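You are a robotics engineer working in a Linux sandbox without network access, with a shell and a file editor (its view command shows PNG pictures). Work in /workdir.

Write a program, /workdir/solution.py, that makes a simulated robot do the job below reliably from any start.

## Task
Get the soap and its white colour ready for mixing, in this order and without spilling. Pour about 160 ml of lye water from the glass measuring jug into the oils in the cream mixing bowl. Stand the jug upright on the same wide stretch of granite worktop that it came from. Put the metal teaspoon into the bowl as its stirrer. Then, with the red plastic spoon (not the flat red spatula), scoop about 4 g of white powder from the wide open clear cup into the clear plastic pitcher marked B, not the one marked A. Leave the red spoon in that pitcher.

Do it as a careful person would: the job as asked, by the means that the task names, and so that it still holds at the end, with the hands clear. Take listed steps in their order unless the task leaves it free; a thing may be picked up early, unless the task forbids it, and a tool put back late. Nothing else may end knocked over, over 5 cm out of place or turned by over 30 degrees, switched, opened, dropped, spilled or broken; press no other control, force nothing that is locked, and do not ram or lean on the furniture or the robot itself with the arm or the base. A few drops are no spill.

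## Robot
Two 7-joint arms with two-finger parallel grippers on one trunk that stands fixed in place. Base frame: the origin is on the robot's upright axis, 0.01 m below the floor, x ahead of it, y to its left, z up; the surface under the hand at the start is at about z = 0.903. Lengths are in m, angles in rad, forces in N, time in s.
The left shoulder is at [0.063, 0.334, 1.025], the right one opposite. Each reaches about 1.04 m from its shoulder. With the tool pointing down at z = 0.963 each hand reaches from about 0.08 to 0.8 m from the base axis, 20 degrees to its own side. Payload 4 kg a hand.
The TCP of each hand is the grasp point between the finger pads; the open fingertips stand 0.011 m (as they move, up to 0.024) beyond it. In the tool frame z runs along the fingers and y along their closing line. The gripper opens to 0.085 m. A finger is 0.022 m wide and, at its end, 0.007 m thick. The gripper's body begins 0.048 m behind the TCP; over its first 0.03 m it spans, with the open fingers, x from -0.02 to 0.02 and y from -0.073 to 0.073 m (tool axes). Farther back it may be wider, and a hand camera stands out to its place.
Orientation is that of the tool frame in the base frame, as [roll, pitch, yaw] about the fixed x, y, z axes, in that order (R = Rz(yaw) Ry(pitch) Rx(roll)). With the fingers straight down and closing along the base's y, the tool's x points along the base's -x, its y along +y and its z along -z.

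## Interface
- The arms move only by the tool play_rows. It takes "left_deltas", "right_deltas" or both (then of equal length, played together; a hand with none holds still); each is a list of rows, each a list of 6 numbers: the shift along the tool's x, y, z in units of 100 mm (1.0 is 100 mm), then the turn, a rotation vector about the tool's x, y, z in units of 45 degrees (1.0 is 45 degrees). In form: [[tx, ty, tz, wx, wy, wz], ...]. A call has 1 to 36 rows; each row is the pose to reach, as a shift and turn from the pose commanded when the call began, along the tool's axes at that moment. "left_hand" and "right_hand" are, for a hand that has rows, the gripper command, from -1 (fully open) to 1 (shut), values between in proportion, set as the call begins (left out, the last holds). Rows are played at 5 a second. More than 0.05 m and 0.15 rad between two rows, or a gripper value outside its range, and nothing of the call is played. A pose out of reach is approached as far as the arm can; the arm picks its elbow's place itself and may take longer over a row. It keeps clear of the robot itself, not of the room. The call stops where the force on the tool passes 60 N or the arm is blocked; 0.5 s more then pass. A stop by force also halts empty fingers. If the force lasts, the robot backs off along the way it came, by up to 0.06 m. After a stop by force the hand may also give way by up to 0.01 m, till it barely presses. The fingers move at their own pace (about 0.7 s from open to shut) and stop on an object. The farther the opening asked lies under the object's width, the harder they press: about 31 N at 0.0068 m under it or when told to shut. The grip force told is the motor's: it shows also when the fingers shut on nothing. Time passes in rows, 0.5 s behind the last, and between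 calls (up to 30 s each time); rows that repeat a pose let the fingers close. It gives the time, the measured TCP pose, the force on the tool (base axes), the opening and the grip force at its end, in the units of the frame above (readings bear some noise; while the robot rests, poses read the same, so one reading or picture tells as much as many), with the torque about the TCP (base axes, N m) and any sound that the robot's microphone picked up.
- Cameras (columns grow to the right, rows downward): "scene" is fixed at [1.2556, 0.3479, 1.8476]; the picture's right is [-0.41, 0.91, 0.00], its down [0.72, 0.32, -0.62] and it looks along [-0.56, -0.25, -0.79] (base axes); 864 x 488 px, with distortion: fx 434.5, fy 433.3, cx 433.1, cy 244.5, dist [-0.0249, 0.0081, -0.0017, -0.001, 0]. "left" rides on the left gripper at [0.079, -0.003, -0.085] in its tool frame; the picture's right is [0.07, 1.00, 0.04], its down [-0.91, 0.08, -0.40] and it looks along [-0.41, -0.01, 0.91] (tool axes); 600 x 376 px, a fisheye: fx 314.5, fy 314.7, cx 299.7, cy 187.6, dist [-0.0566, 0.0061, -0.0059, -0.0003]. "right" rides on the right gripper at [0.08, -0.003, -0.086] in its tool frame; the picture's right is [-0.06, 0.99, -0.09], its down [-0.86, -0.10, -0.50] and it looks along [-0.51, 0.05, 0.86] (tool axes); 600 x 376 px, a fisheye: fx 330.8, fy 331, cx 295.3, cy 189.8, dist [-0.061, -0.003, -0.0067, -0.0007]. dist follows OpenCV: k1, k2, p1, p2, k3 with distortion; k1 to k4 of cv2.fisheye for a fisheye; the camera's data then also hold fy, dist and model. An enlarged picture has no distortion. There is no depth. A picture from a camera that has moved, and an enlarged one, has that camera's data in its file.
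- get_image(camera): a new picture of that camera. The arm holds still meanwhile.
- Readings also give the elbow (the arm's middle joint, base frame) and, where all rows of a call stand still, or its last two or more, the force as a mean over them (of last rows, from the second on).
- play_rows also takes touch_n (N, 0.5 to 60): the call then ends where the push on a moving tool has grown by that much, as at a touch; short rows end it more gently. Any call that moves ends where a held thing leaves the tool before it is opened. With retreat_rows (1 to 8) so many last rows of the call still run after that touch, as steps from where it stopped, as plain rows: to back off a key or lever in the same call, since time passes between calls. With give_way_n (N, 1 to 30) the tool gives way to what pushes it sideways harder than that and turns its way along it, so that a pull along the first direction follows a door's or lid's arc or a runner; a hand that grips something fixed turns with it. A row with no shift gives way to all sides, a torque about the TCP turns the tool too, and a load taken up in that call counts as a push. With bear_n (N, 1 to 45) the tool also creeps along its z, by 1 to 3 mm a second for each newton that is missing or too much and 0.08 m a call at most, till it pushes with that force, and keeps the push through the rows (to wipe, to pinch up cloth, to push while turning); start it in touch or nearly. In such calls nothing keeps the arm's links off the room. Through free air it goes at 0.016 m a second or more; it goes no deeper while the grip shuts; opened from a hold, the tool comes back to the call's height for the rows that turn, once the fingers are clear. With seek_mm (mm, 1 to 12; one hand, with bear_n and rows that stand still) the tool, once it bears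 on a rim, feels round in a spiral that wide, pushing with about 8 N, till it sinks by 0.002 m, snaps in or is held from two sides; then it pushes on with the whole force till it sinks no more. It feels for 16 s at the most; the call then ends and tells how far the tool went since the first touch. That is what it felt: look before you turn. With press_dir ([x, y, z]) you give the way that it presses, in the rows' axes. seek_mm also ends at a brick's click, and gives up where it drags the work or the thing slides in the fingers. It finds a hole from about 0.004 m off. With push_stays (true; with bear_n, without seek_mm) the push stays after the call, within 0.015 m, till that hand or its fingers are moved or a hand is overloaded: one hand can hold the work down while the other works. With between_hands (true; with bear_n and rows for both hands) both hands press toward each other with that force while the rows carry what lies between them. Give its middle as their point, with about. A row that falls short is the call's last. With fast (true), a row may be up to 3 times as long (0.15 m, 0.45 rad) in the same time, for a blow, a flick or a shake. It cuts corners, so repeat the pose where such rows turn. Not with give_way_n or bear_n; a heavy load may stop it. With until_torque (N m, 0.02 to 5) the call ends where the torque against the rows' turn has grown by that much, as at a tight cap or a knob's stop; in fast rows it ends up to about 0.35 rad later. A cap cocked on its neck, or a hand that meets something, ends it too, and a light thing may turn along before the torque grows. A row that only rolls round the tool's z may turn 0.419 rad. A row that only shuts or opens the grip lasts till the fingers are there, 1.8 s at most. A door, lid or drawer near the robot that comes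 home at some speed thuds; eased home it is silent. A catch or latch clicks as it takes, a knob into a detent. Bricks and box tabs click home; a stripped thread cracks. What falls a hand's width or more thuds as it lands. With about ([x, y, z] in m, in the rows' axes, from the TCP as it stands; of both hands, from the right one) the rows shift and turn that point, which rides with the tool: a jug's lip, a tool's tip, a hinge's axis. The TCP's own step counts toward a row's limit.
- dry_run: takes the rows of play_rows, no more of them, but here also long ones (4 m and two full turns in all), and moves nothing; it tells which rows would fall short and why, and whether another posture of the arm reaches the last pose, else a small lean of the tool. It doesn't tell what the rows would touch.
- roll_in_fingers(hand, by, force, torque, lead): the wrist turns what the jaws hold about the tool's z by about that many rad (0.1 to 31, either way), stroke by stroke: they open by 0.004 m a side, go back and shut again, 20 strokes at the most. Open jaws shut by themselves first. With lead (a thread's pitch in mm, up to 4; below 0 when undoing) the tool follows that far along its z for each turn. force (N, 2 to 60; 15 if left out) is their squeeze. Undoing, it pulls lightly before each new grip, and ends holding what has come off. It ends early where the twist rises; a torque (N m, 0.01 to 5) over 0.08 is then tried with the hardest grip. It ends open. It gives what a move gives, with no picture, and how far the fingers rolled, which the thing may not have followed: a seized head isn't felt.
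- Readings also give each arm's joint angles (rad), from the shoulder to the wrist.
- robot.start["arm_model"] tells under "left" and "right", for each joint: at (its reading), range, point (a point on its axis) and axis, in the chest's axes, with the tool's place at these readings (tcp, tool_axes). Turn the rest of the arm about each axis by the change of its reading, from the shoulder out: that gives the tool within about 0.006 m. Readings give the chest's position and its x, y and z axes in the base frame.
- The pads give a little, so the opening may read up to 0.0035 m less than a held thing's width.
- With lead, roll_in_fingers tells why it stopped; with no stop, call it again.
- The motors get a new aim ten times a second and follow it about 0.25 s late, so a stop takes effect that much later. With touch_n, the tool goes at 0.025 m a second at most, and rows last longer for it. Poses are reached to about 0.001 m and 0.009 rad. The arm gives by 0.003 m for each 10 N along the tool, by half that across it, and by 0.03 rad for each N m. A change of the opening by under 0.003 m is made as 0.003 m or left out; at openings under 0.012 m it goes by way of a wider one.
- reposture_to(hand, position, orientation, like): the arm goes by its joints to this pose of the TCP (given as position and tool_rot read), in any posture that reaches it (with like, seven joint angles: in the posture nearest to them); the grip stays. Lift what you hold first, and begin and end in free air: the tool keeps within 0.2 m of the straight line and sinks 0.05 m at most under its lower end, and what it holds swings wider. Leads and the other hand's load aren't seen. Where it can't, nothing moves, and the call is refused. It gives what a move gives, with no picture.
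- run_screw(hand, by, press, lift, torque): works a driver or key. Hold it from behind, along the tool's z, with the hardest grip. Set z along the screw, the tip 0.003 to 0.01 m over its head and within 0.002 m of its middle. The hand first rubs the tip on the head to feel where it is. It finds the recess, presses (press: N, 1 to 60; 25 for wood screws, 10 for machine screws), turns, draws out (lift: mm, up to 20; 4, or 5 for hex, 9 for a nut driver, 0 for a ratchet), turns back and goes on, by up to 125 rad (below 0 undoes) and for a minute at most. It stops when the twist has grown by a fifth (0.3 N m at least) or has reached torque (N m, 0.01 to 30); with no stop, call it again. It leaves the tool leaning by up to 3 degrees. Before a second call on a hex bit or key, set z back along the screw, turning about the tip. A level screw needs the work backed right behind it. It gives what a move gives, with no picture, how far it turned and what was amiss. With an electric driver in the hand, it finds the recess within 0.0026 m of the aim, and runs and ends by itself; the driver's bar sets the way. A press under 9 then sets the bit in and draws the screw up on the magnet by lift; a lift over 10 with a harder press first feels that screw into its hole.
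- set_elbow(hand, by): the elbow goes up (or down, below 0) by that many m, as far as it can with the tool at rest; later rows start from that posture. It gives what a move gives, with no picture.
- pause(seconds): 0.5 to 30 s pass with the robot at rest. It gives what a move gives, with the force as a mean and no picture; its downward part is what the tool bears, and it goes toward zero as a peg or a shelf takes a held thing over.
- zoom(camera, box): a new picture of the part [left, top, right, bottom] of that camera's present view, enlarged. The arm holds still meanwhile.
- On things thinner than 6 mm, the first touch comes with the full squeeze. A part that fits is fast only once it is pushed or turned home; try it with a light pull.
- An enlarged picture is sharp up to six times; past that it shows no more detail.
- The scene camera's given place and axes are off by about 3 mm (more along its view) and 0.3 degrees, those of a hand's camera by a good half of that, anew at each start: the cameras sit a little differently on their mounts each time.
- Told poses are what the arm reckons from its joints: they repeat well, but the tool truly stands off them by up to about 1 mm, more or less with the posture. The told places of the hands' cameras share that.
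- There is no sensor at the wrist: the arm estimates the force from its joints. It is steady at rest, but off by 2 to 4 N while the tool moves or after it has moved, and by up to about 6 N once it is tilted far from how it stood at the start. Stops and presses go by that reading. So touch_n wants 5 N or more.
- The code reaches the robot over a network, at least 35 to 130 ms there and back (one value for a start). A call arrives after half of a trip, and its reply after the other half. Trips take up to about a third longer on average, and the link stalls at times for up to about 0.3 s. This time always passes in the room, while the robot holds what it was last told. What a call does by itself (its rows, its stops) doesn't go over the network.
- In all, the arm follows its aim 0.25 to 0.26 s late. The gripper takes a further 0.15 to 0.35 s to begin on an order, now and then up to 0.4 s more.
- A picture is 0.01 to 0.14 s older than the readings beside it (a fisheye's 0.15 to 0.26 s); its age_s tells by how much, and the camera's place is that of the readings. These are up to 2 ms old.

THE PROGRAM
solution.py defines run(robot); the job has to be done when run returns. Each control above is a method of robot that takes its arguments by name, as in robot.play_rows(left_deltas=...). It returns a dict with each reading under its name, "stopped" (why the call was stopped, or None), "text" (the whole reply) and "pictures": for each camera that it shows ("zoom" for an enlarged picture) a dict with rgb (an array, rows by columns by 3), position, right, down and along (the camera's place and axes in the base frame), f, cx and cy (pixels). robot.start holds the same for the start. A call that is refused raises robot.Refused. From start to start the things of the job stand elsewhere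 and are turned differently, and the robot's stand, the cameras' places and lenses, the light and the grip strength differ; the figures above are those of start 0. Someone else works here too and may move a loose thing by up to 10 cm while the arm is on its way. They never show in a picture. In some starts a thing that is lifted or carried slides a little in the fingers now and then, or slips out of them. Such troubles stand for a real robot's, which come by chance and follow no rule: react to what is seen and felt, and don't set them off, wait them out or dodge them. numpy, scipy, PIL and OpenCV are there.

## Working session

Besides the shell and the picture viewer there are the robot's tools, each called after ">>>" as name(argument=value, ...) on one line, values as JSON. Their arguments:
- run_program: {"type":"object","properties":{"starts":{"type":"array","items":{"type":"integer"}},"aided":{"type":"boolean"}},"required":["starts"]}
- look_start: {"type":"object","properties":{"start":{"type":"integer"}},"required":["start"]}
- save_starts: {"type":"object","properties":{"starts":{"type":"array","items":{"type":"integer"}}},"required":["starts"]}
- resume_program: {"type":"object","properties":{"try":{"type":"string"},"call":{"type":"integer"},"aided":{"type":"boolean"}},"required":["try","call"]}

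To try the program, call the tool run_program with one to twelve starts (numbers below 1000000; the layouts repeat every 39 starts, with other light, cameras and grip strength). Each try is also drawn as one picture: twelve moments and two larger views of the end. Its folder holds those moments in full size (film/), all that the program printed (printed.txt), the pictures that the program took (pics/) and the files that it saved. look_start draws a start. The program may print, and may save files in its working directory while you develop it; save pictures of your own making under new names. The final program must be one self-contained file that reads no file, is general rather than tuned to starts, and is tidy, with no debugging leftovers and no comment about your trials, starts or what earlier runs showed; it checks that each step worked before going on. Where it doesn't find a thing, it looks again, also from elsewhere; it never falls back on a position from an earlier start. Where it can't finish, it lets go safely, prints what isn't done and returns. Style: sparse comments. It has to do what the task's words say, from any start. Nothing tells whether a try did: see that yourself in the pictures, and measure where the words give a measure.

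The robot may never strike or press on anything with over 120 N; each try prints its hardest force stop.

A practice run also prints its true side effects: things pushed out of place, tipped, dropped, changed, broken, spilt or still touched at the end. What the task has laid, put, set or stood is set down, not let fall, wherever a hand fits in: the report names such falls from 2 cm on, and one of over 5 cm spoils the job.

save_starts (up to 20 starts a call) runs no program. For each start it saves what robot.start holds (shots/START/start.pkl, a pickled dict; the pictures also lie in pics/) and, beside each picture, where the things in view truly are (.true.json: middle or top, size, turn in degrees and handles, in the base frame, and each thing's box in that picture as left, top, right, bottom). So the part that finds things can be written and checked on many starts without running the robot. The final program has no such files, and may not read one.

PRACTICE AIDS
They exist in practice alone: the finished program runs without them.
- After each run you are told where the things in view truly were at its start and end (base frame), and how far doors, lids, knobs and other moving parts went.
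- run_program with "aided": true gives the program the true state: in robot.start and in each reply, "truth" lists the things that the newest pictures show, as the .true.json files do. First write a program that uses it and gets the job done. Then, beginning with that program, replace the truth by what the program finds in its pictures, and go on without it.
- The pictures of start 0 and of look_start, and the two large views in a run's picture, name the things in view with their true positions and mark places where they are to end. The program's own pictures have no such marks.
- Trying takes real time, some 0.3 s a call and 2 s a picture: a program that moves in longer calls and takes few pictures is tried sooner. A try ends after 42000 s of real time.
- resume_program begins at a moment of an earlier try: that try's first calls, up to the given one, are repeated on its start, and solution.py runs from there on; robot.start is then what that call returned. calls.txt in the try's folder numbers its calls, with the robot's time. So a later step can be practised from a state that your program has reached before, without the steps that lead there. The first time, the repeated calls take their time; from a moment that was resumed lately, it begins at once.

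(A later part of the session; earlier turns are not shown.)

```bash
cd /workdir && cat src/07_things.py src/08_world.py src/10_arm.py
```

```text
# ---------------------------------------------------------------- finding things

def redness(rgb):
    """From -1 for what is not red to 1 for what is."""
    return np.clip(((rgb[..., 0] - np.maximum(rgb[..., 1], rgb[..., 2])) / (rgb[..., 0] + 20) - 0.375) * 8, -1, 1)


def edges(rgb):
    """The way that sharp edges run on the granite, as the cosine and sine of twice their normal's angle."""
    light = np.log(rgb + 15)
    light -= blur(light, 2.0)
    dx, dy = (cv2.Scharr(light, -1, *order, scale=1 / 32) for order in ((0, 1), (1, 0)))
    xx, yy, xy = (blur(grey(product), 0.6) for product in (dx * dx, dy * dy, dx * dy))
    dark = np.float32(grey(rgb) < 0.45 * np.percentile(grey(rgb[::4, ::4]), 70))
    plain = shrink(redness(rgb) < 0, 3) * np.clip(2.5 - 5 * cv2.blur(dark, (41, 41)), 0, 1)
    return np.dstack([xx - yy, 2 * xy]) * (plain / (xx + yy + 0.03 ** 2))[..., None]


class Stack:
    """A feature of several views, which can be read at any point as the mean over the views."""

    def __init__(self, views, feature, grid, z):
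        self.grid, self.z, self.layers = grid, z, []
        for view in views:
            rgb, detail = view.sample(grid.at(z))
            weight = cv2.erode(np.minimum(detail, 1.3) ** 2, None)[..., None]
            self.layers.append((view.eye, np.dstack([np.atleast_3d(feature(rgb)) * weight, weight])))

    def at(self, points):
        points, total = np.float32(points), 0
        for eye, layer in self.layers:
            rays = points - np.float32(eye)
            cells = rays[..., 1::-1] * (np.float32((self.z - eye[2]) / self.grid.cell) / rays[..., 2:])
            cells += np.float32((eye[:2] - self.grid.low) / self.grid.cell)[::-1]
            total = total + cv2.remap(layer, cells, None, cv2.INTER_LINEAR)
        return total[..., :-1] / (total[..., -1:] + 0.4)


class Shape:
    """What a thing looks like. Each part lists marks: x, y, z in mm, a weight and the angle of the outline's normal."""

    def __init__(self, name, feature, parts, least, wall=None):
        self.name, self.feature, self.least, self.wall = name, feature, least, wall
        self.turns = 1 if wall else 100
        marks = np.vstack(parts)
        self.points, self.normals = marks[:, :3] / 1000, marks[:, 4]
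        self.part = np.repeat(np.arange(len(parts)), [len(part) for part in parts])
        self.weight = marks[:, 3] / np.bincount(self.part, np.abs(marks[:, 3]))[self.part]
        self.reach = np.linalg.norm(self.points[:, :2], axis=1).max()
        self.height = self.points[:, 2].mean()

    def weights(self, yaws):
        angles = 2 * (self.normals + np.asarray(yaws)[..., None])
        channels = [np.cos(angles), np.sin(angles)] if self.feature is edges else [np.ones_like(angles)]
        return np.float32(np.stack(channels, axis=-1) * self.weight[:, None])

    def candidates(self, stack, top, scale, count):
        """The places (x, y, yaw) in the stack's area that look most like the thing."""
        grid = Grid(stack.grid.low, stack.grid.xy[-1, -1], 0.001 if self.turns == 1 else 0.002)
        spacing = 0.001 if self.turns == 1 else 0.005
        levels, level = np.unique(np.round(self.points[:, 2] * scale / spacing), return_inverse=True)
        rim = int(self.reach * scale / grid.cell) + 2
        planes = [np.pad(np.moveaxis(stack.at(grid.at(top + k * spacing)), 2, 0), [(0, 0), (rim, rim), (rim, rim)])
                  for k in levels]
        best, best_yaw = np.full((2, *grid.shape), -9, np.float32)
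        for yaw in np.arange(self.turns) * 2 * np.pi / self.turns:
            sums = np.zeros((self.part[-1] + 1, *grid.shape), np.float32)
            cells = np.round(apply(turn(yaw * Z), self.points * scale)[:, :2] / grid.cell).astype(int) + rim
            for (i, j), part, k, weights in zip(cells, self.part, level, self.weights(yaw)):
                for plane, weight in zip(planes[k], weights):
                    sums[part] += weight * plane[i:i + grid.shape[0], j:j + grid.shape[1]]
            score = sums.mean(axis=0) + sums.min(axis=0)
            best_yaw[score > best] = yaw
            best = np.maximum(best, score)
        peaks = best == cv2.dilate(best, np.ones((21, 21), np.uint8))
        return np.c_[grid.xy[peaks], best_yaw[peaks]][np.argsort(-best[peaks])[:count]]

    def scores(self, stack, trials):
        """How well the thing fits at each of the trials: x, y, yaw, z, scale."""
        x, y, yaw, z, scale = trials.T[..., None]
        a, b, c = self.points.T[:, None] * scale
        points = np.dstack([x + a * np.cos(yaw) - b * np.sin(yaw), y + a * np.sin(yaw) + b * np.cos(yaw), z + c])
        sums = (stack.at(points) * self.weights(yaw[:, 0])).sum(axis=2) @ np.eye(self.part[-1] + 1)[self.part]
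        return (sums.mean(axis=1) + sums.min(axis=1)) / 2

    def fit(self, stack, trial, loose):
        steps = np.array(np.meshgrid(*[[0, -1, 1]] * 3, *[[0, -1, 1] if loose else [0]] * 2)).reshape(5, -1).T
        sweep = np.outer(rad(np.arange(0, 360, 2)), np.eye(5)[2])
        for size in (1, 1, 1, 0.6, 0.6, 0.3, 0.3, 0.15, 0.07):
            trials = trial + steps * size * [0.0012, 0.0012, 0.02, 0.001, 0.01]
            if size >= 0.6 and self.turns == 1:
                trials = np.vstack([trials, trial + sweep])
            scores = self.scores(stack, trials)
            trial = trials[np.argmax(scores)]
        return Thing(self, placed(trial[[0, 1, 3]], trial[2]), trial[4], scores.max())

    def find(self, views, top, scale, area=AREA, loose=False):
        """Everything in the area that may be this thing, the likeliest first."""
        stack = Stack(views, self.feature, Grid(*area, 0.001), top + self.height * scale)
        things = [self.fit(stack, np.r_[place, top, size], loose)
                  for size in scale * np.array([0.96, 1, 1.04] if loose else [1])
                  for place in self.candidates(stack, top, size, 6)]
        return sorted((thing for thing in things if thing.score > self.least), key=lambda thing: -thing.score)


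class Thing:
    """A thing where it was found; its frame stands on the worktop, with x towards its spout or its tip."""

    def __init__(self, shape, pose, scale, score):
        self.shape, self.pose, self.scale, self.score = shape, pose, scale, score

    @property
    def foot(self):
        return self.pose[:3, 3]

    def point(self, x, y, z):
        return apply(self.pose, np.array([x, y, z]) * self.scale)

    def hull(self):
        foot, rim, height = np.array(self.shape.wall) * self.scale
        return self.foot + np.vstack([heading_circle(24) * foot, heading_circle(24) * rim + height * Z])


def rings(*circles, spout=(0.0, 1.0)):
    """Three parts of level circles (z, radius, weight); a spout (length, width in degrees) bulges out of them."""
    angles = rad(np.arange(-180, 180, 3))
    bulge = spout[0] * np.exp(-(angles / rad(spout[1])) ** 2)
    marks = np.stack([np.c_[(radius + bulge) * np.cos(angles), (radius + bulge) * np.sin(angles),
                            np.tile([z, weight], (len(angles), 1)), angles] for z, radius, weight in circles], axis=1)
    return [part.reshape(-1, 5) for part in np.split(marks, 3)]


def flanks(x, half_width, z, weight=1.0):
    """Marks on both sides of something that lies along x."""
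    normals = np.arctan2(1, -np.gradient(half_width, x))
    return np.vstack([np.column_stack(np.broadcast_arrays(x, side * half_width, z, weight, side * normals))
                      for side in (-1, 1)])


def oval(middle, half_length, half_width, z, weight=1.0):
    normals = np.arange(32) * np.pi / 16
    x, y = (unit(heading_circle(32)[:, :2] * [half_length, half_width]) * [half_length, half_width]).T
    return np.column_stack(np.broadcast_arrays(middle + x, y, z, weight, normals))


def teaspoon_parts():
    def handle(x):
        half_width = np.interp(x, [-64, -40, 15], [4.7, 4.2, 2.2])
        z = np.interp(x, [-48, -30, 0, 12], [1.3, 3.7, 10, 11.5])
        return np.vstack([flanks(x, half_width, z), flanks(x, half_width + 6, z, -1)[::2]])

    return [handle(np.linspace(-64, -24, 12)), handle(np.linspace(-20, 18, 12)), oval(46, 22, 13.8, 9.5)]


def spoon_parts():
    x = np.linspace(-93, 50, 12)
    half_width, z = np.interp(x, [-93, 50], [5.6, 3.2]), np.interp(x, [-93, 50], [3.5, 8])
    ends = np.array([(-100, 0, 3, -3, 0), (-95, 0, 3, 3, 0)])
    return [np.vstack([flanks(x, half_width - 1.5, z), flanks(x, half_width + 2.5, z, -1), ends]),
            np.vstack([oval(76, 19, 12, 9), oval(76, 23, 16, 9, -1)])]


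BOWL = Shape("mixing bowl", ridges, rings((120, 103.5, -1), (120, 107.5, 1), (120, 113.5, 1), (120, 118, -1)), 0.25,
             wall=(0.09, 0.118, 0.121))
JUG = Shape("glass jug", ridges, rings((103.5, 56.9, 1), spout=(10.8, 17.3)), 0.6, wall=(0.045, 0.059, 0.104))
PITCHER = Shape("pitcher B", ridges, rings((137.2, 60, 1), spout=(17.4, 13)), 0.6, wall=(0.047, 0.061, 0.138))
CUP = Shape("powder cup", ridges, rings((0, 34, 0.6), (25, 40.3, 0.5), (63, 43.2, 1), (63, 46, -0.6)), 0.22,
            wall=(0.039, 0.044, 0.078))
TEASPOON = Shape("teaspoon", edges, teaspoon_parts(), 0.1)
SPOON = Shape("red spoon", redness, spoon_parts(), 0.35)
class World:
    def __init__(self, top=0.91):
        self.top = top

    def clearance(self, centres, radii, skip=()):
        over = centres[..., 2] - self.top - 0.26
        return np.maximum(over, 0.1 - centres[..., 0]) - radii


# ---------------------------------------------------------------- arms

class Chain:
    """Kinematics of one arm; every method takes a batch of postures or poses."""

    def __init__(self, model, chest):
        self.low, self.high = np.array(model["range"]).T
        back, points, axes = chest, [], []
        for point, axis, angle in zip(model["point"], model["axis"], model["at"]):
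            points.append(apply(back, point))
            axes.append(back[:3, :3] @ unit(axis))
            back = back @ turn(-angle * unit(axis), np.array(point))
        self.points, self.axes = np.array(points), np.array(axes)
        tool_axes = Rotation.from_matrix(np.array(model["tool_axes"]).T).as_matrix()
        self.tool = back @ frame(tool_axes, model["tcp"])
        self.shoulder = self.points[1]
        self.skews = np.array([np.cross(np.eye(3), axis) for axis in self.axes])

    def forward(self, q):
        """Tool poses, joint points and joint axes."""
        pose = np.tile(np.eye(4), (len(q), 1, 1))
        points, axes = np.empty((2, len(q), 7, 3))
        sin, cos = np.sin(q)[..., None, None], np.cos(q)[..., None, None]
        step = pose.copy()
        for j, (point, axis, skew) in enumerate(zip(self.points, self.axes, self.skews)):
            points[:, j] = pose[:, :3, :3] @ point + pose[:, :3, 3]
            axes[:, j] = pose[:, :3, :3] @ axis
            step[:, :3, :3] = np.eye(3) + sin[:, j] * skew + (1 - cos[:, j]) * (skew @ skew)
            step[:, :3, 3] = point - step[:, :3, :3] @ point
            pose = pose @ step
        return pose @ self.tool, points, axes

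    def solve(self, q, goals, rounds=3):
        """The postures nearest to q that reach the goals, and by how much they miss."""
        for i in range(rounds + 1):
            poses, points, axes = self.forward(q)
            twist = Rotation.from_matrix(goals[:, :3, :3] @ poses[:, :3, :3].transpose(0, 2, 1)).as_rotvec()
            error = np.hstack([goals[:, :3, 3] - poses[:, :3, 3], 0.3 * twist])
            if i == rounds:
                return q, np.linalg.norm(error, axis=1)
            jac = np.concatenate([np.cross(axes, poses[:, None, :3, 3] - points), 0.3 * axes], axis=2)
            step = jac @ np.linalg.solve(jac.transpose(0, 2, 1) @ jac + 2e-4 * np.eye(6), error[..., None])
            q = q + np.clip(step[..., 0], -0.4, 0.4)

    def postures(self, goals, swivel, flip):
        """Postures for the goals with the elbow swung out of the upright plane by swivel."""
        upper, fore = np.diff(self.points[[1, 3, 5], 2])
        reach = goals[:, :3, 3] - goals[:, :3, 2] * (self.tool[2, 3] - self.points[5, 2]) - self.shoulder
        length = np.clip(np.linalg.norm(reach, axis=1), upper - fore + 1e-3, upper + fore - 1e-4)
        along = unit(reach)
        up = unit(Z - along * along[:, 2:])
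        up = up * np.cos(swivel)[:, None] + np.cross(along, up) * np.sin(swivel)[:, None]
        lift = np.arccos((upper ** 2 + length ** 2 - fore ** 2) / (2 * upper * length))[:, None]
        bend = np.arccos((length ** 2 - upper ** 2 - fore ** 2) / (2 * upper * fore))
        link, hinge = along * np.cos(lift) + up * np.sin(lift), np.cross(up, along)
        base = np.stack([np.cross(hinge, link), hinge, link], axis=2)

        def angles(m, sign):
            return np.stack([np.arctan2(sign * m[:, 1, 2], sign * m[:, 0, 2]),
                             sign * np.arccos(np.clip(m[:, 2, 2], -1, 1)),
                             np.arctan2(sign * m[:, 2, 1], -sign * m[:, 2, 0])], axis=1)

        elbow = base @ Rotation.from_rotvec(bend[:, None] * Y).as_matrix()
        wrist = elbow.transpose(0, 2, 1) @ goals[:, :3, :3] @ self.tool[:3, :3].T
        q = np.column_stack([angles(base, np.where(base[:, 2, 0] > 0, -1, 1)), bend, angles(wrist, flip)])
        return self.solve(q * np.sign(self.axes.sum(axis=1)), goals)

    def slack(self, q):
        """How far the postures keep from joint ends and from the stretched arm."""
        room = np.minimum(q - self.low, self.high - q)
        room[..., 3] = np.minimum(room[..., 3], q[..., 3] - 0.25)
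        return room.min(axis=-1)


def hand_balls(opening):
    """Balls (x, y, z, radius in the tool frame) that cover the wrist, the gripper and its camera."""
    balls = [(0, 0, z, 0.047) for z in (-0.31, -0.25, -0.19, -0.135)]
    balls += [(0, 0, -0.088, 0.04), (0.08, 0, -0.097, 0.032), (-0.05, 0, -0.1, 0.03)]
    for side in (-1, 1):
        balls += [(0.056, side * 0.025, -0.17, 0.03), (0, side * 0.045, -0.068, 0.026),
                  (0, side * (opening / 2 + 0.015), -0.028, 0.02), (0, side * (opening / 2 + 0.003), 0.007, 0.014)]
    return np.array(balls)


def gaps(centres, radii, others, other_radii):
    """Smallest gap between two sets of balls, for each of a batch."""
    squares = ((centres ** 2).sum(-1)[..., None] + (others ** 2).sum(-1)[..., None, :]
               - 2 * centres @ np.swapaxes(others, -1, -2))
    return (np.sqrt(np.maximum(squares, 0)) - radii[:, None] - other_radii).min(axis=(-1, -2))


class Arm:
    """One arm with its gripper and camera."""

    def __init__(self, link, side):
        self.link, self.side, self.world = link, side, link.world
        start = link.state
        chest = frame(np.array(start["chest axes"]).T, start["chest position"])
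        self.chain = Chain(start["arm_model"][side], chest)
        self.camera = inverse(self.pose) @ Picture(start["pictures"][side]).pose
        self.mirror = np.array([1, np.sign(self.chain.shoulder[1]), 1])
        self.other = None
        self.load = np.zeros((0, 4))
        self.random = np.random.default_rng(0)
        mast = [(0, 0, z, 0.04) for z in np.arange(0.9, 1.75, 0.05)]
        feet = [(*self.chain.shoulder * [1, y, 1] - z * Z, 0.06) for y in (-1, 1) for z in (0, 0.06, 0.12)]
        self.trunk = np.array(mast + feet)

    @property
    def pose(self):
        roll, pitch, yaw = self.link.state[self.side + "_tool_rot"]
        return placed(self.link.state[self.side + "_position"], yaw, pitch, roll)

    @property
    def joints(self):
        return np.array(self.link.state[self.side + "_joint angles"])

    @property
    def opening(self):
        return self.link.state[self.side + "_opening"]

    @property
    def force(self):
        return np.array(self.link.state[self.side + "_ft_force"])

    def rows(self, poses):
        here = self.pose
        steps = [difference(here, pose) for pose in poses]
        return {self.side + "_deltas": [np.r_[d * 10, w / rad(45)].tolist() for d, w in steps]}

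    def follow(self, poses, step=0.03, swing=0.11, ease=False, **options):
        """Moves through the poses; gives the reason if it was stopped."""
        path = resample([self.pose] + list(poses), step, swing, ease=ease)
        for part in np.array_split(np.arange(len(path)), -(-len(path) // 36)):
            stopped = self.link.call("play_rows", **self.rows([path[i] for i in part]), **options)["stopped"]
            if stopped:
                return stopped
            if np.any(np.array(distance(self.pose, path[part[-1]])) > [0.012, 0.08]):
                raise Trouble(f"the {self.side} arm fell short")
        return None

    def grip(self, opening):
        command = float(np.clip(1 - 2 * opening / 0.085, -1, 1))
        self.link.call("play_rows", **{self.side + "_deltas": [[0.0] * 6] * 6, self.side + "_hand": command})

    def assume(self, q, pose=None):
        """Goes to a posture by the joints."""
        if pose is None:
            pose = self.chain.forward(q[None])[0][0]
        orientation = Rotation.from_matrix(pose[:3, :3]).as_euler("xyz")
        return self.link.call("reposture_to", hand=self.side, position=pose[:3, 3].tolist(),
                              orientation=orientation.tolist(), like=q.tolist())["stopped"]

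    def balls(self, q, opening=None, load=None):
        """Centres and radii of balls that cover the arm: five on the upper arm, four on the forearm, then the rest."""
        poses, points, _ = self.chain.forward(q)
        hand = np.vstack([hand_balls(self.opening if opening is None else opening),
                          self.load if load is None else load])
        upper, fore = np.linspace(0.2, 1, 5)[:, None], np.linspace(0.2, 0.8, 4)[:, None]
        centres = np.concatenate([points[:, 1:2] * (1 - upper) + points[:, 3:4] * upper,
                                  points[:, 3:4] * (1 - fore) + points[:, 5:6] * fore,
                                  hand[:, :3] @ poses[:, :3, :3].transpose(0, 2, 1) + poses[:, None, :3, 3]], axis=1)
        return centres, np.r_[[0.058] * 5, [0.052] * 4, hand[:, 3]]

    def room(self, q, opening=None, load=None, skip=(), alone=False):
        """Clearance of the postures from the things around and from the robot itself."""
        centres, radii = self.balls(q, opening, load)
        room = self.world.clearance(centres[:, 3:], radii[3:], skip).min(axis=1)
        own = np.minimum(gaps(centres[:, 3:], radii[3:], self.trunk[:, :3], self.trunk[:, 3]),
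                         gaps(centres[:, 11:], radii[11:], centres[:, :4], radii[:4]))
        if not alone:
            own = np.minimum(own, gaps(centres, radii, *self.other.balls(self.other.joints[None])) - 0.01)
        return np.minimum(room, own - 0.01)

    def rate(self, routes, steps=24, here=False, **body):
        """For each chain of tool poses: its merit (below 0 if it can't be done) and the posture to begin it in."""
        paths = np.array([[route[0]] + (resample(route, count=steps) if len(route) > 1 else []) for route in routes])
        if here:
            index, swivel = np.arange(len(paths)), np.zeros(len(paths))
            first = np.tile(self.joints, (len(paths), 1))
        else:
            index, swivel, flip = np.reshape(np.meshgrid(range(len(paths)), [-0.6, 0, 0.6], [1, -1]), (3, -1))
            index = index.astype(int)
            first = self.chain.postures(paths[index, 0], swivel, flip)[0]
        q, live = first.copy(), np.arange(len(first))
        slack, room = np.full(len(q), 0.4), np.full(len(q), 0.04)
        for goals in paths.transpose(1, 0, 2, 3):
            if len(live):
                q[live], miss = self.chain.solve(q[live], goals[index[live]])
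                slack[live] = np.minimum(slack[live], np.where(miss < 0.003, self.chain.slack(q[live]), -1))
                live = live[slack[live] > 0.03]
            if len(live):
                room[live] = np.minimum(room[live], self.room(q[live], **body))
                live = live[room[live] > 0]
        score = np.sqrt(slack[live] / 0.4) * np.sqrt(room[live] / 0.04) * (1 - 0.25 * np.abs(swivel[live]))
        score *= 1 - 0.015 * np.abs(first[live] - self.joints).sum(axis=1)
        merit, postures = np.full(len(paths), -1.0), np.zeros((len(paths), 7))
        for k in np.argsort(score):
            merit[index[live[k]]], postures[index[live[k]]] = score[k], first[live[k]]
        return merit, postures

    def way_to(self, goal):
        """Postures that lead to the goal through free space (two random trees that grow together)."""
        start = self.joints
        ends = np.minimum(self.room(np.array([start, goal])) - 0.004, 0.03)

        def free_until(a, b):
            line = np.linspace(a, b, int(np.abs(b - a).max() / 0.04) + 2)
            need = np.minimum(ends[0] + 0.1 * np.abs(line - start).max(axis=1),
                              ends[1] + 0.1 * np.abs(line - goal).max(axis=1))
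            blocked = np.flatnonzero(self.room(line) < np.minimum(need, 0.03))
            return (line[max(blocked[0] - 2, 0)], False) if len(blocked) else (b, True)

        def grow(tree, target):
            branch = min(tree, key=lambda path: np.abs(path[-1] - target).sum())
            reached, done = free_until(branch[-1], target)
            tree.append(branch + [reached])
            return done

        trees = [[start]], [[goal]]
        for i in range(600):
            if i:
                middle = start + (goal - start) * self.random.choice([0, 0.5, 1])
                target = middle + self.random.normal(0, min(0.3 + 0.01 * i, 1.0), 7)
                grow(trees[i % 2], np.clip(target, self.chain.low + 0.25, self.chain.high - 0.1))
            if grow(trees[1 - i % 2], trees[i % 2][-1][-1]):
                path = trees[0][-1] + trees[1][-1][-2::-1]
                way, k = [start], 0
                while k < len(path) - 1:
                    k = next(j for j in range(len(path) - 1, k, -1) if j == k + 1 or free_until(path[k], path[j])[1])
                    way.append(path[k])
                return way
        raise Trouble(f"the {self.side} arm finds no free way")

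    def travel(self, goal, pose=None):
        """Takes the arm to a posture, in short legs so that it keeps to the planned way."""
        way = self.way_to(goal)
        legs = [q for a, b in zip(way, way[1:])
                for q in np.linspace(a, b, int(np.max(np.abs(b - a) / [0.8, 0.8, 0.8, 0.8, 1, 1, 2])) + 2)[1:]]
        for q in legs:
            try:
                stopped = self.assume(q, pose if q is legs[-1] else None)
            except self.link.robot.Refused as refusal:
                stopped = refusal
            if stopped:
                raise Trouble(f"the {self.side} arm did not get through: {stopped}")


class Link:
    """The robot, with its newest readings."""

    def __init__(self, robot):
        self.robot = robot
        self.state = dict(robot.start)
        self.mounts = {camera: np.zeros(6) for camera in ("left", "right", "scene")}
        self.world = World()
        self.left, self.right = self.arms = Arm(self, "left"), Arm(self, "right")
        self.left.other, self.right.other = self.right, self.left

    def call(self, name, **arguments):
        reply = getattr(self.robot, name)(**arguments)
        self.state.update(reply)
        return reply

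    def view(self, camera, data=None):
        view = View(camera, data or self.call("get_image", camera=camera)["pictures"][camera], self.mounts)
        for arm in self.arms:
            centres, radii = arm.balls(arm.joints[None], load=np.zeros((0, 4)))
            view.hide(centres[0], radii)
        return view

    def zoom(self, view, box):
        box = [int(edge) for edge in np.clip(box, 0, np.tile(view.whole.size, 2))]
        if min(box[2] - box[0], box[3] - box[1]) > 20:
            view.add(Picture(self.call("zoom", camera=view.camera, box=box)["pictures"]["zoom"]))
```

```bash
cd /workdir && for f in build.py dev/common.py dev/data.py dev/fake.py dev/findtest.py dev/logger.py dev/pics.py dev/prep.py dev/teatest.py; do echo "=== $f"; cat $f; done
```

```text
=== build.py
import sys,glob
s=''.join(open(f).read() for f in sorted(glob.glob('/workdir/src/*.py')))
open('/workdir/dev/lib.py','w').write(s)
for f in sys.argv[1:]: s+='\n'+open(f).read()
if sys.argv[1:]: s+=open('/workdir/dev/logger.py').read()
open('/workdir/solution.py','w').write(s.rstrip()+'\n')
=== dev/common.py
import json,glob,sys,pickle,os
import numpy as np, cv2
np.set_printoptions(precision=4,suppress=True,linewidth=160)
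def load_start(s):
    d=pickle.load(open(f'/workdir/shots/{s}/start.pkl','rb'))
    T={}
    for c in ['scene','left','right']:
        for t in json.load(open(f'/workdir/shots/{s}/pics/000_{c}.true.json'))['things']:
            T.setdefault(t['name'],t)
    return d,T
def project(p,X):
    X=np.asarray(X,float)
    R=np.array([p['right'],p['down'],p['along']])
    c=(X-np.array(p['position']))@R.T
    f=p['f'];fy=p.get('fy',f);k=p.get('dist')
    if p.get('model')=='fisheye':
        r=np.hypot(c[...,0],c[...,1])+1e-12
        th=np.arctan2(r,c[...,2]);t2=th*th
        td=th*(1+t2*(k[0]+t2*(k[1]+t2*(k[2]+t2*k[3]))))
        td=np.where(th>1.35,10,td)
        x=c[...,0]/r*td;y=c[...,1]/r*td
    else:
        z=np.maximum(c[...,2],1e-4)
        x=c[...,0]/z;y=c[...,1]/z
        if k is not None:
            r2=np.minimum(x*x+y*y,3)
            s=1+r2*(k[0]+r2*(k[1]+r2*k[4]))
            x,y=x*s+2*k[2]*x*y+k[3]*(r2+2*x*x),y*s+k[2]*(r2+2*y*y)+2*k[3]*x*y
    return np.stack([f*x+p['cx'],fy*y+p['cy']],-1)
def ortho(p,z,x0,x1,y0,y1,res):
    xs=np.arange(x1,x0,-res);ys=np.arange(y1,y0,-res)
    X,Y=np.meshgrid(xs,ys,indexing='ij')
    uv=project(p,np.stack([X,Y,np.full_like(X,z)],-1)).astype(np.float32)
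    return cv2.remap(p['rgb'],uv[...,0],uv[...,1],cv2.INTER_LINEAR)
def save(n,im): cv2.imwrite('/workdir/v/'+n+'.png',im[...,::-1] if im.ndim==3 else im)
def tile(ims,n):
    ims=list(ims)
    while len(ims)%n: ims.append(np.zeros_like(ims[0]))
    return np.vstack([np.hstack(ims[i:i+n]) for i in range(0,len(ims),n)])
def load_log(run):
    d=run if os.path.isdir(run) else glob.glob(f'/workdir/runs/{run}*')[0]
    L=[]
    with open(d+'/log.pkl','rb') as f:
        while True:
            try: L.append(pickle.load(f))
            except EOFError: break
    return d,L
def load_pic(f):
    p=json.load(open(f[:-4]+'.json'));p['rgb']=cv2.imread(f)[...,::-1].copy();return p
def plane(p,o,u,v,ur,vr,res,grid=0.01):
    us=np.arange(ur[0],ur[1],res);vs=np.arange(vr[1],vr[0],-res)
    U,V=np.meshgrid(us,vs)
    uv=project(p,np.array(o)+U[...,None]*u+V[...,None]*v).astype(np.float32)
    im=cv2.remap(p['rgb'],uv[...,0],uv[...,1],cv2.INTER_CUBIC)
    if grid:
        for a in np.arange(np.ceil(ur[0]/grid),ur[1]/grid):
            x=int(round((a*grid-ur[0])/res))
            if a%2==0: cv2.putText(im,str(int(round(a*grid*1000))),(x-8,10),0,0.35,(255,255,0),1)
            for b in np.arange(np.ceil(vr[0]/grid),vr[1]/grid):
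                y=int(round((vr[1]-b*grid)/res))
                cv2.circle(im,(x,y),1,(255,255,0) if a and b else (255,0,255),-1)
                if b%2==0: cv2.putText(im,str(int(round(b*grid*1000))),(0,y+4),0,0.35,(255,255,0),1)
    return im
def pad(ims):
    h=max(i.shape[0] for i in ims);w=max(i.shape[1] for i in ims)
    return [np.pad(i,((0,h-i.shape[0]),(0,w-i.shape[1]),(0,0))) for i in ims]
=== dev/data.py
import sys;sys.path.insert(0,'/workdir/dev')
from common import *
from lib import *
import time
SURV=sorted(glob.glob('/workdir/runs/014_*'))+sorted(glob.glob('/workdir/runs/013_*'))
class Replay:
    def __init__(s,start): s.start=start
def survey(run,upto=10**9):
    """link, views, truth of a logged run"""
    d,L=load_log(run)
    fs=[f for f in sorted(glob.glob(d+'/pics/*.png'),key=lambda f:int(os.path.basename(f).split('_')[0])) if '/000_' not in f]
    st=L[0][3];st['pictures']={c:load_pic(f'{d}/pics/000_{c}.png') for c in ('scene','left','right')}
    link=Link(Replay(st));T={};views=[link.view('scene',st['pictures']['scene'])];last={'scene':views[0]};views[0].n=0
    for n,name,kw,r in L:
        if n>upto: break
        for t in r.get('truth',[]):
            if t['name']=='plastic pitcher' and t['centre'][1]>0.42: t['name']='pitcher A'
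            T.setdefault(t['name'],t)
        if n==0: continue
        link.state.update({k:v for k,v in r.items() if k!='pictures'})
        if name=='get_image':
            c=kw['camera'];last[c]=link.view(c,load_pic(fs.pop(0)));views.append(last[c]);last[c].n=n;last[c].state=dict(link.state)
        elif name=='zoom': last[kw['camera']].add(Picture(load_pic(fs.pop(0))))
    return link,views,T
def up(im):
    im=np.asarray(im)
    return np.ascontiguousarray(np.clip(im,0,255).astype(np.uint8)[::-1,::-1])
def ready(run):
    link,V,T=survey(run);top,m,e=pickle.load(open('/workdir/cache/'+os.path.basename(run)+'.pkl','rb'))
    link.mounts.update(m);link.world.top=top
    for v,x in zip(V,e): v.error=x
    return link,V,T,top
def tpose(T,name,top,dx=0):
    t=T[name];return placed([*t['centre'][:2],top],rad(t['yaw']))@shift([dx,0,0])
NAMES=((BOWL,'mixing bowl',0),(JUG,'glass measuring jug',0.0254),(PITCHER,'plastic pitcher',0.0108),(CUP,'clear powder cup',0),(TEASPOON,'teaspoon',0),(SPOON,'plastic spoon',0))
=== dev/fake.py
# kinematic stand-in for the robot: catches crashes and unreachable rows offline
import sys;sys.path.insert(0,'/workdir/dev')
from common import *
import lib
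from lib import *
class Fake:
    class Refused(Exception): pass
    def __init__(s,n):
        s.start,s.T=load_start(n);s.start['truth']=list(s.T.values());s.st=dict(s.start);s.n=0
        chest=frame(np.array(s.start["chest axes"]).T,s.start["chest position"])
        s.ch={h:Chain(s.start['arm_model'][h],chest) for h in ('left','right')};s.q={h:np.array(s.start[h+'_joint angles']) for h in s.ch}
    def put(s,h,q):
        s.q[h]=q;P=s.ch[h].forward(q[None])[0][0]
        s.st.update({h+'_position':P[:3,3],h+'_tool_rot':Rotation.from_matrix(P[:3,:3]).as_euler('xyz'),h+'_joint angles':q,'stopped':None});s.n+=1
    def play_rows(s,**k):
        for h in s.ch:
            if h+'_deltas' in k:
                P=s.ch[h].forward(s.q[h][None])[0][0];q=s.q[h][None];sl=9;er=0
                for r in k[h+'_deltas']:
                    q,e=s.ch[h].solve(q,(P@shift(np.array(r[:3])/10)@turn(np.array(r[3:])*np.pi/4))[None]);sl=min(sl,s.ch[h].slack(q)[0]);er=max(er,e[0])
                if sl<0.05 or er>0.002: print('  !!',s.n,h,'slack',round(sl,2),'err',round(er,3),q[0])
                s.put(h,q[0])
                if h+'_hand' in k: s.st[h+'_opening']=max(0.005,(1-k[h+'_hand'])/2*0.085)
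        return dict(s.st)
    def reposture_to(s,hand,like,**k): s.put(hand,np.array(like));return dict(s.st)
    def get_image(s,camera): return dict(s.st)
    def zoom(s,camera,box): return dict(s.st,pictures={'zoom':s.start['pictures'][camera]})
    def pause(s,seconds): return dict(s.st)
if __name__=='__main__':
    import runpy
    runpy.run_path('/workdir/solution.py')['_run'](Fake(int(sys.argv[1])))
=== dev/findtest.py
import sys;sys.path.insert(0,'/workdir/dev')
from data import *
from multiprocessing import Pool
cv2.setNumThreads(1)
sel=sys.argv[1] if len(sys.argv)>1 else '012345'
def one(r):
    link,V,T,top=ready(r);s=T['mixing bowl']['size'][0]/0.235;out=r[-3:]
    for k in sel:
        sh,name,dx=NAMES[int(k)];t=time.time();sh.least=0
        F=sh.find(V,top,1.0 if sh is BOWL else s,loose=sh is BOWL);P=tpose(T,name,top,dx*s)
        good=[f for f in F if np.linalg.norm(f.foot-P[:3,3])<0.015];bad=[f for f in F if np.linalg.norm(f.foot-P[:3,3])>0.015]
        if good:
            f=good[0];d=apply(inverse(P),f.foot)*1000
            out+=' | %.2f/%.2f %4.1f %4.1f'%(f.score,bad[0].score if bad else 0,d[0],d[1])
            out+=' z%4.1f s%4.1f'%(d[2],(f.scale-s)*100) if sh is BOWL else '' if sh is CUP else ' %4.1f°'%np.degrees(wrap(yaw_of(f.pose)-yaw_of(P)))
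        else: out+=' | MISS %s'%name
        if r==SURV[0]: out+=' (%.1fs)'%(time.time()-t)
    return out
with Pool(2) as p:
    for o in p.imap(one,sys.argv[2:] or SURV): print(o)
=== dev/logger.py

import pickle as _pickle, time as _time
class _Logged:
    def __init__(self, robot):
        self._r = robot; self.start = robot.start; self.Refused = robot.Refused
        self._f = open('log.pkl', 'wb'); self._n = 0; self._g = open('times.txt', 'w', buffering=1); self._t0 = _time.time(); self._g.write(_time.ctime() + '\n')
        self._put('start', {}, robot.start)
    def _put(self, name, kw, rep):
        rep = dict(rep)
        rep['pictures'] = {c: {k: v for k, v in p.items() if k != 'rgb'} for c, p in rep.get('pictures', {}).items()}
        _pickle.dump((self._n, name, kw, rep), self._f); self._f.flush()
    def __getattr__(self, name):
        def f(**kw):
            t0 = _time.time()
            if t0 - self._t0 > globals().get('LIMIT', 1e9): raise SystemError('real time limit')
            try:
                rep = getattr(self._r, name)(**kw)
            except self.Refused as e:
                print('   [refused]', self._n, name, str(e)[:200]); raise
            self._n += 1
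            self._g.write('%d %s real %.1f sim %s\n' % (self._n, name, _time.time() - t0, rep.get('time')))
            self._put(name, kw, rep)
            if rep.get('stopped'): print('   [stopped]', self._n, name, rep['stopped'][:150])
            return rep
        return f
_run = run
def run(robot):
    np.set_printoptions(precision=4, suppress=True, linewidth=160)
    global _R
    _R = _Logged(robot)
    import sys, traceback
    out = sys.stdout; sys.stdout = open('out.txt', 'w', buffering=1); t = _time.time()
    try: _run(_R)
    except Exception: traceback.print_exc(file=sys.stdout)
    sys.stdout = out
    print('real %.0f s |' % (_time.time() - t), open('out.txt').read().strip().split('\n')[-1][:150])
=== dev/pics.py
import sys;sys.path.insert(0,'/workdir/dev')
from common import *
run=glob.glob(f'/workdir/runs/{sys.argv[1]}*')[0];a,b=map(int,sys.argv[2].split(':'));cols=int(sys.argv[3]);w=int(sys.argv[4]);pat=sys.argv[5] if len(sys.argv)>5 else ''
fs=[f for f in sorted(glob.glob(run+'/pics/*.png')) if a<=int(os.path.basename(f).split('_')[0])<=b and pat in f]
ims=[]
for f in fs:
    im=load_pic(f)['rgb'];s=w/max(im.shape[:2]);im=cv2.resize(im,None,fx=s,fy=s,interpolation=cv2.INTER_AREA)
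    cv2.putText(im,os.path.basename(f)[:-4],(3,14),0,0.45,(255,255,0),1);ims.append(im)
save('a',tile(pad(ims),cols));print(len(fs))
=== dev/prep.py
import sys;sys.path.insert(0,'/workdir/dev')
from data import *
os.makedirs('/workdir/cache',exist_ok=True)
for r in (SURV if len(sys.argv)<2 else sys.argv[1:]):
    link,V,T=survey(r);z=T['mixing bowl']['foot_top_z'][0];t=time.time()
    top=calibrate(V);link.world.top=top
    print(r[-8:],'%.1f s'%(time.time()-t),'dz %.1f'%((top-z)*1000),*[(m*1000).round(1) for m in link.mounts.values()],(np.std([v.error for v in V[1:]],axis=0)*1000).round(1))
    pickle.dump((top,link.mounts,[v.error for v in V]),open('/workdir/cache/'+os.path.basename(r)+'.pkl','wb'))
=== dev/teatest.py
import sys;sys.path.insert(0,'/workdir/dev')
from data import *
from multiprocessing import Pool
cv2.setNumThreads(1)
def one(r):
    link,V,T,top=ready(r);s=T['mixing bowl']['size'][0]/0.235
    TEASPOON.least=0;V=[v.without([Thing(sh,tpose(T,n,top,dx),s,1) for sh,n,dx in NAMES[:4] if sh in (BOWL,CUP,JUG)]) for v in V]
    F=TEASPOON.find(V,top,s);P=tpose(T,'teaspoon',top)
    st=Stack(V,edges,Grid(P[:2,3]-0.12,P[:2,3]+0.12,0.001),top+0.007);g=TEASPOON.fit(st,np.r_[P[:2,3],yaw_of(P),top,s],False)
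    bad=[f for f in F if np.linalg.norm(f.foot-P[:3,3])>0.015]
    ims=[]
    for f in [g]+bad[:2]:
        G=Grid([-0.03,-0.09],[0.03,0.09],0.0007);pts=apply(f.pose,np.dstack([-G.xy[...,1],G.xy[...,0],np.full(G.shape,0.006)]))
        S=[v.sample(pts) for v in V];k=min(range(9),key=lambda k:np.linalg.norm(V[k].eye-f.foot)+(not S[k][1].all()))
        im=up(S[k][0]);cv2.putText(im,'%.2f'%f.score,(2,14),0,0.5,(255,255,0),2);ims.append(im)
    return ims
with Pool(2) as p: save('a',tile(sum(p.map(one,SURV),[]),6))
```

```bash
cd /workdir && for f in exp/util.py exp/e3.py exp/e5.py exp/e9.py; do echo "=== $f"; cat $f; done; ls runs; du -sh runs; df -h . | tail -1
```

```text
=== exp/util.py
def zoom_at(link, cam, view, point, half):
    point=np.array(point,float)
    u=view.project(point)
    px=half*view.focal[0]/np.linalg.norm(point-view.eye)
    box=np.r_[np.maximum(u-px,0),np.minimum(u+px,view.size)]
    return link.zoom(cam,box)
def best_posture(arm,poses,extra=None):
    poses=np.array(poses);n=len(poses)
    sw=np.array([-0.8,-0.4,0,0.4,0.8]);I,S,F=[a.ravel() for a in np.meshgrid(np.arange(n),sw,[1,-1],indexing='ij')]
    q,e=arm.chain.postures(poses[I],S,F)
    cost=np.abs(q-arm.joints).sum(1)*0.1+np.abs(S)+100*(arm.chain.slack(q)<0.1)+100*(e>0.002)
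    if extra is not None: cost+=np.array(extra)[I]
    k=cost.argmin()
    return q[k],poses[I[k]],cost[k]
def look(arm,eye,target,half,rolls=None):
    eye=np.array(eye,float);a=unit(np.array(target)-eye);r=unit(np.cross(Z,a)+1e-6*Y)
    cam=frame(np.array([r,np.cross(a,r),a]).T,eye)
    poses=[cam@turn(Z*x)@inverse(arm.camera) for x in (rolls if rolls is not None else np.arange(12)*np.pi/6)]
    q,p,c=best_posture(arm,poses)
    t=arm.link.state['time']
    try: arm.assume(q,p)
    except arm.link.robot.Refused: return
    print('look',round(c,2),q,arm.joints-q,np.array(distance(p,arm.pose)),arm.link.state['time']-t)
    v=arm.link.picture(arm.side)
    zoom_at(arm.link,arm.side,v,target,half)
    return v
def truth(link):
    link.__dict__.setdefault('T',{}).update({t['name']:t for t in link.state.get('truth',[]) if not (t['name']=='plastic pitcher' and t['centre'][1]>0.55 and t['centre'][0]<0.7)})
    return link.T
def true_pose(link,name,dx=0):
    link.zoom('scene',[300,100,600,400]); t=truth(link)[name]
    c=np.array(t['centre']);c[2]=t['foot_top_z'][0]
    return placed(c,rad(t['yaw']))@shift([dx,0,0])
def pinch(point,pitch,side):
    """tool pose in a thing's frame: z along +x dipped by pitch; side=+1 camera toward +x/up"""
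    z=np.array([np.cos(pitch),0,-np.sin(pitch)]);y=-side*Y
    return frame(np.array([np.cross(y,z),y,z]).T,point)
def go(arm,pose):
    q,p,c=best_posture(arm,[pose]);arm.assume(q,p);print('go',round(c,2),q)
def show(link,arm,name,tag=''):
    t=truth(link)[name]
    print(tag,'t',link.state['time'],t['centre'],t['yaw'],'tilt',t['tilt'],t['foot_top_z'],'open',arm.opening,link.state[arm.side+'_gripper_force'],'F',arm.force,link.state[arm.side+'_moment'],{k:v for k,v in t.items() if k not in ('name','centre','size','yaw','tilt','foot_top_z','handles','box')} or '')
def plan(arm,routes,here=False,count=40):
    P=np.array([[r[0]]+resample(r,count=count) for r in routes]);n=len(P)
    if here:
        I=np.arange(n);S=np.zeros(n);q=np.tile(arm.joints,(n,1))
    else:
        I,S,F=[a.ravel() for a in np.meshgrid(np.arange(n),[-0.6,0,0.6],[1,-1],indexing='ij')]
        q,e=arm.chain.postures(P[I,0],S,F)
    q0=q.copy();sl=np.full(len(q),9.);er=np.zeros(len(q));Q=[];near=np.full(len(q),9.)
    for m in range(P.shape[1]):
        q,e=arm.chain.solve(q,P[I,m]);sl=np.minimum(sl,arm.chain.slack(q));er=np.maximum(er,e);Q.append(q)
        for back in (0,0.15,0.3):
            w=P[I,m,:3,3]-back*P[I,m,:3,2]
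            near=np.minimum(near,np.minimum(np.hypot(w[:,0],w[:,1]),np.linalg.norm((w-arm.chain.shoulder)[:,:2],axis=1)))
    sc=np.minimum(sl,0.6)-0.2*np.abs(S)-100*(er>0.003)-10*np.maximum(0,0.18-near)
    k=sc.argmax();print('plan',I[k],S[k],round(sc[k],2),q0[k],Q[-1][k])
    return I[k],q0[k]
=== exp/e3.py
LIMIT=1100
def run(robot):
    link=Link(robot);L,R=Arm(link,'left'),Arm(link,'right');T=truth(link)
    N='glass measuring jug'
    sc=View(robot.start['pictures']['scene'])
    J=true_pose(link,N,0.0255);B=true_pose(link,'mixing bowl');b=B[:3,3]
    first=abs(T[N]['yaw']+17)<1
    az,top=(90,58) if first else (100,61)
    look(L,b+[-0.2,0.28,0.36],b+0.1*Z,0.15,rolls=[0,np.pi])
    look(R,apply(J,[0.001,0,0.38]),apply(J,[0,0,0.05]),0.08)
    zoom_at(link,'scene',sc,apply(J,[0,0,0.05]),0.08);zoom_at(link,'scene',sc,b+0.06*Z,0.13)
    routes=[];meta=[]
    lip=np.array([0.064,0,0.103])
    def pour(yaw,t):
        return placed(b-0.02*heading(yaw)+Z*np.interp(t,[0,25,45,60,80],[0.245,0.225,0.195,0.17,0.15]),yaw,rad(t))@shift(-lip)
    for sd in (1,-1):
        g=turn(Z*sd*rad(az-90))@turn(X*rad(-8*sd),np.array([0,sd*0.054,0.088]))@pinch([0,sd*0.054,0.088],rad(90),-1)
        for dy in rad(np.arange(-210,211,15)):
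            y=yaw_of(J)+dy
            up=shift(0.138*Z)@J
            js=[J,up]+[placed(up[:3,3]*(1-a)+a*pour(y,25)[:3,3],yaw_of(J)+a*dy,rad(25)*min(1,2*a)) for a in (.25,.5,.75,1)]+[pour(y,t) for t in (45,70)]
            routes.append([J@g@shift(-0.07*Z)]+[j@g for j in js]);meta.append((g,y))
    k,q=plan(R,routes);r=routes[k];g,y=meta[k];print('yaw',np.degrees(y))
    def sh(tag):
        show(link,R,N,tag);t=truth(link)[N];P=g@inverse(R.pose)
        print('     inhand',(apply(P,t['centre'])*1000).round(),(apply(P,t['handles'][0])*1000).round(),'nominal tilt',np.degrees(np.arccos((R.pose@inverse(g))[2,2])).round(1),R.joints)
    R.assume(q,r[0]);R.grip(0.04);R.follow([r[1]],step=0.015);R.grip(0);sh('shut');R.follow([r[2]],step=0.012,ease=True);sh('up');link.picture('right')
    R.follow(r[3:7],step=0.025,swing=0.125,ease=True);sh('over');link.picture('right')
    lv=link.picture('left')
    def tilt(a,b,sw): R.follow([pour(y,t)@g for t in np.linspace(a,b,5)[1:]],step=0.02,swing=sw,ease=True);sh('tilt %d'%b)
    tilt(25,38,0.05);tilt(38,top,0.025)
    zoom_at(link,'left',lv,b+0.14*Z,0.14)
    for i in range(2):
        link.call('pause',seconds=0.5);zoom_at(link,'left',lv,b+0.14*Z,0.14)
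    link.picture('right')
    tilt(top,25,0.1)
    for i in range(6):
        link.call('pause',seconds=1.5);zoom_at(link,'left',lv,b+0.14*Z,0.14)
    link.picture('right')
    R.follow(r[5:1:-1],step=0.025,swing=0.125,ease=True);R.follow([r[1]],step=0.01,ease=True);sh('down');R.grip(0.04);R.follow([r[0]])
    J=true_pose(link,N,0.0255)
    look(R,apply(J,[0.001,0,0.38]),apply(J,[0,0,0.05]),0.08)
    zoom_at(link,'scene',sc,apply(J,[0,0,0.05]),0.08);zoom_at(link,'scene',sc,b+0.06*Z,0.13)
=== exp/e5.py
def aim(arm, eyes, target):
    poses=[]
    for eye in eyes:
        a=unit(target-eye);r=unit(np.cross(Z,a)+1e-6*Y)
        cam=frame(np.array([r,np.cross(a,r),a]).T,eye)
        poses+=[cam@turn(Z*x)@inverse(arm.camera) for x in np.arange(12)*np.pi/6]
    return poses
STATIONS=[((0.27,0.42),(0.31,0.27),0),((0.56,0.44),(0.52,0.24),-20),((0.62,0.12),(0.60,0.10),-60),((0.30,0.10),(0.33,0.10),-100)]
def run(robot):
    link=Link(robot);W=World(0.91);L,R=Arm(link,'left',W),Arm(link,'right',W);L.other=R;R.other=L
    sc=View(robot.start['pictures']['scene'])
    def station(arm,eye,tg,yaw):
        eye=np.r_[eye,1.38]*arm.mirror;tg=np.r_[tg,0.9]*arm.mirror
        poses=aim(arm,[eye],tg)
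        m,q=arm.rate([[p] for p in poses])
        pref=np.array([p[:3,0]@(heading(rad(yaw))*arm.mirror) for p in poses])
        k=np.argmax(np.where(m>0,m+2*pref,-9));print(arm.side,eye,m[k].round(2),pref[k].round(2),q[k])
        arm.travel(q[k],poses[k])
        link.picture(arm.side);link.zoom(arm.side,[30,0,310,280]);link.zoom(arm.side,[290,0,570,280])
    station(L,*STATIONS[0])
    for k in (3,2,1,0): station(R,*STATIONS[k])
    uv=sc.project([[x,y,z] for x in (0.12,0.88) for y in (-0.58,0.48) for z in (0.9,1.03)])
    lo=np.maximum(uv.min(0),0);hi=np.minimum(uv.max(0),sc.size)
    w=864*0.0008*sc.focal[0]/np.linalg.norm(sc.eye-[0.45,0,0.9]);size=np.array([w,w*486/864])
    n=np.ceil((hi-lo-size)/(size*0.97)).astype(int)+1;print(n)
    for x in np.linspace(lo[0],hi[0]-size[0],n[0]):
        for y in np.linspace(lo[1],hi[1]-size[1],n[1]): link.zoom('scene',[x,y,x+size[0],y+size[1]])
    for k in (1,2,3): station(L,*STATIONS[k])
    print('ok')
=== exp/e9.py
LIMIT=2500
def run(robot):
    link=Link(robot);L,R=Arm(link,'left'),Arm(link,'right');T=truth(link)
    N='plastic spoon'
    sc=View(robot.start['pictures']['scene'])
    C=true_pose(link,'clear powder cup');c=C[:3,3];P=true_pose(link,'plastic pitcher',0.0115)
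    S=true_pose(link,N);S[2,3]=c[2]
    gp=pinch([-0.098,0,0.108],rad(35),1)
    K=placed([0.85,0.755,c[2]+0.0195],rad(40))
    def read(): zoom_at(link,'scene',sc,[0.76,0.75,c[2]+0.02],0.05)
    go(L,P@gp@shift(-0.08*Z));L.grip(0.045);L.follow([P@gp],step=0.015);L.grip(0)
    L.follow([shift(0.16*Z)@P@gp,shift(0.17*Z)@between(P@gp,K@gp,0.5),shift(0.1*Z)@K@gp,shift(0.02*Z)@K@gp],step=0.03,ease=True);L.follow([K@gp],step=0.006)
    L.grip(0.045);L.follow([K@gp@shift(-0.08*Z),shift(0.1*Z)@K@gp@shift(-0.2*Z)]);read()
    look(R,c+[0.001,0,0.33],c+0.04*Z,0.06)
    look(R,c+[0.05,-0.25,0.28],c+0.04*Z,0.06,rolls=[0,np.pi])
    g0=pinch([0,0,0.0242],rad(90),-1)
    go(R,shift(0.08*Z)@S@g0);R.grip(0.03);R.follow([S@g0],step=0.01,ease=True);R.grip(0)
    H=placed([0.36,-0.16,c[2]+0.2],rad(-90),rad(15))
    R.follow([shift(0.2*Z)@S@g0,H@g0],ease=True);assert R.opening>0.004
    gh=pinch([-0.088,0,0.002],rad(-2.5),1)@turn(Z*rad(-90))
    g=pinch([-0.1845,0,-0.002],0,1)@turn(Z*rad(-90))
    def at(o,yaw,x,z,pitch,roll=0): return placed(o+x*heading(yaw)/1000+z*Z/1000,yaw,rad(pitch),rad(roll))@g
    go(L,H@gh@shift(-0.06*Z));L.grip(0.03);L.follow([H@gh],step=0.015,ease=True);L.grip(0);R.grip(0.03);R.follow([H@g0@shift(-0.05*Z)]);R.grip(0.085)
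    L.follow([H@gh@shift(-0.3*Z)])
    rv=look(R,c+[0.17,-0.18,0.29],c+0.1*Z,0.1,rolls=[0,np.pi])
    def snap(half=0.04):
        b=apply(L.pose@inverse(g),[-0.018,0,0.004]);zoom_at(link,'left',link.picture('left'),b,half)
        b=apply(at(c,y,20,100,20)@inverse(g),[-0.018,0,0.004])
        zoom_at(link,'right',rv,b,half);zoom_at(link,'scene',sc,b,half)
    y=rad(-95);p=K[:3,3];yp=rad(35)
    L.follow([at(c,y,20,160,25)]);q0=L.joints
    for n,(dz,dx,dy) in enumerate([(0,0,0),(-3,-5,14),(-6,-5,-14),(-9,-20,0),(-9,-25,8)]):
        o=c+dy/1000*heading(y+np.pi/2);back=abs(dy)*0.4
        if n==0: L.follow([at(c,y,20,100,20)],step=0.02,ease=True);snap()
        L.follow([at(c,y,0,100,40),at(o,y,0+dx*0.5,45,62-dx*0.3)],step=0.02)
        L.follow([at(o,y,*w) for w in [(15+dx,16+dz,62-dx*0.3),(22+dx*0.3-back,18+dz,56),(26-back,26+dz,50),(27-back,40,39),(27-back,62,25)]]+[at(c,y,20,100,20)],step=0.008,swing=0.04,ease=True);snap()
        print(n,'inhand',apply(g@inverse(L.pose),truth(link)[N]['centre']),truth(link)['clear powder cup']['centre'],L.force)
        way=[at(c,y,20,190,25),at(np.array([0.58,0.05,c[2]]),rad(-60),0,210,25),at(np.array([0.8,0.35,c[2]]),rad(-5),0,250,25),at(p,yp,20,170,25),at(p,yp,25,110,35)]
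        L.follow(way,step=0.03,swing=0.1,ease=True)
        zoom_at(link,'left',link.picture('left'),apply(L.pose@inverse(g),[-0.018,0,0.004]),0.04)
        L.follow([at(p,yp,25,110,35,-120),way[-1]],swing=0.13);read()
        L.follow(way[::-1],step=0.04,swing=0.13);L.assume(q0)
    print('ok')
003_start0
004_start0
005_start27
006_start27
007_start15
008_start15
009_start27
010_start27
011_start27
012_start15
012_start27
013_start16
013_start7
014_start39
014_start40
014_start41
014_start44
014_start48
014_start50
014_start52
014_start53
014_start56
014_start58
014_start59
014_start63
015_start38
016_start26
017_start26
018_start26
019_start26
020_start26
021_start26
021_start65
624M	runs
/dev/vda        252G  2.2G   79G   3% /
```

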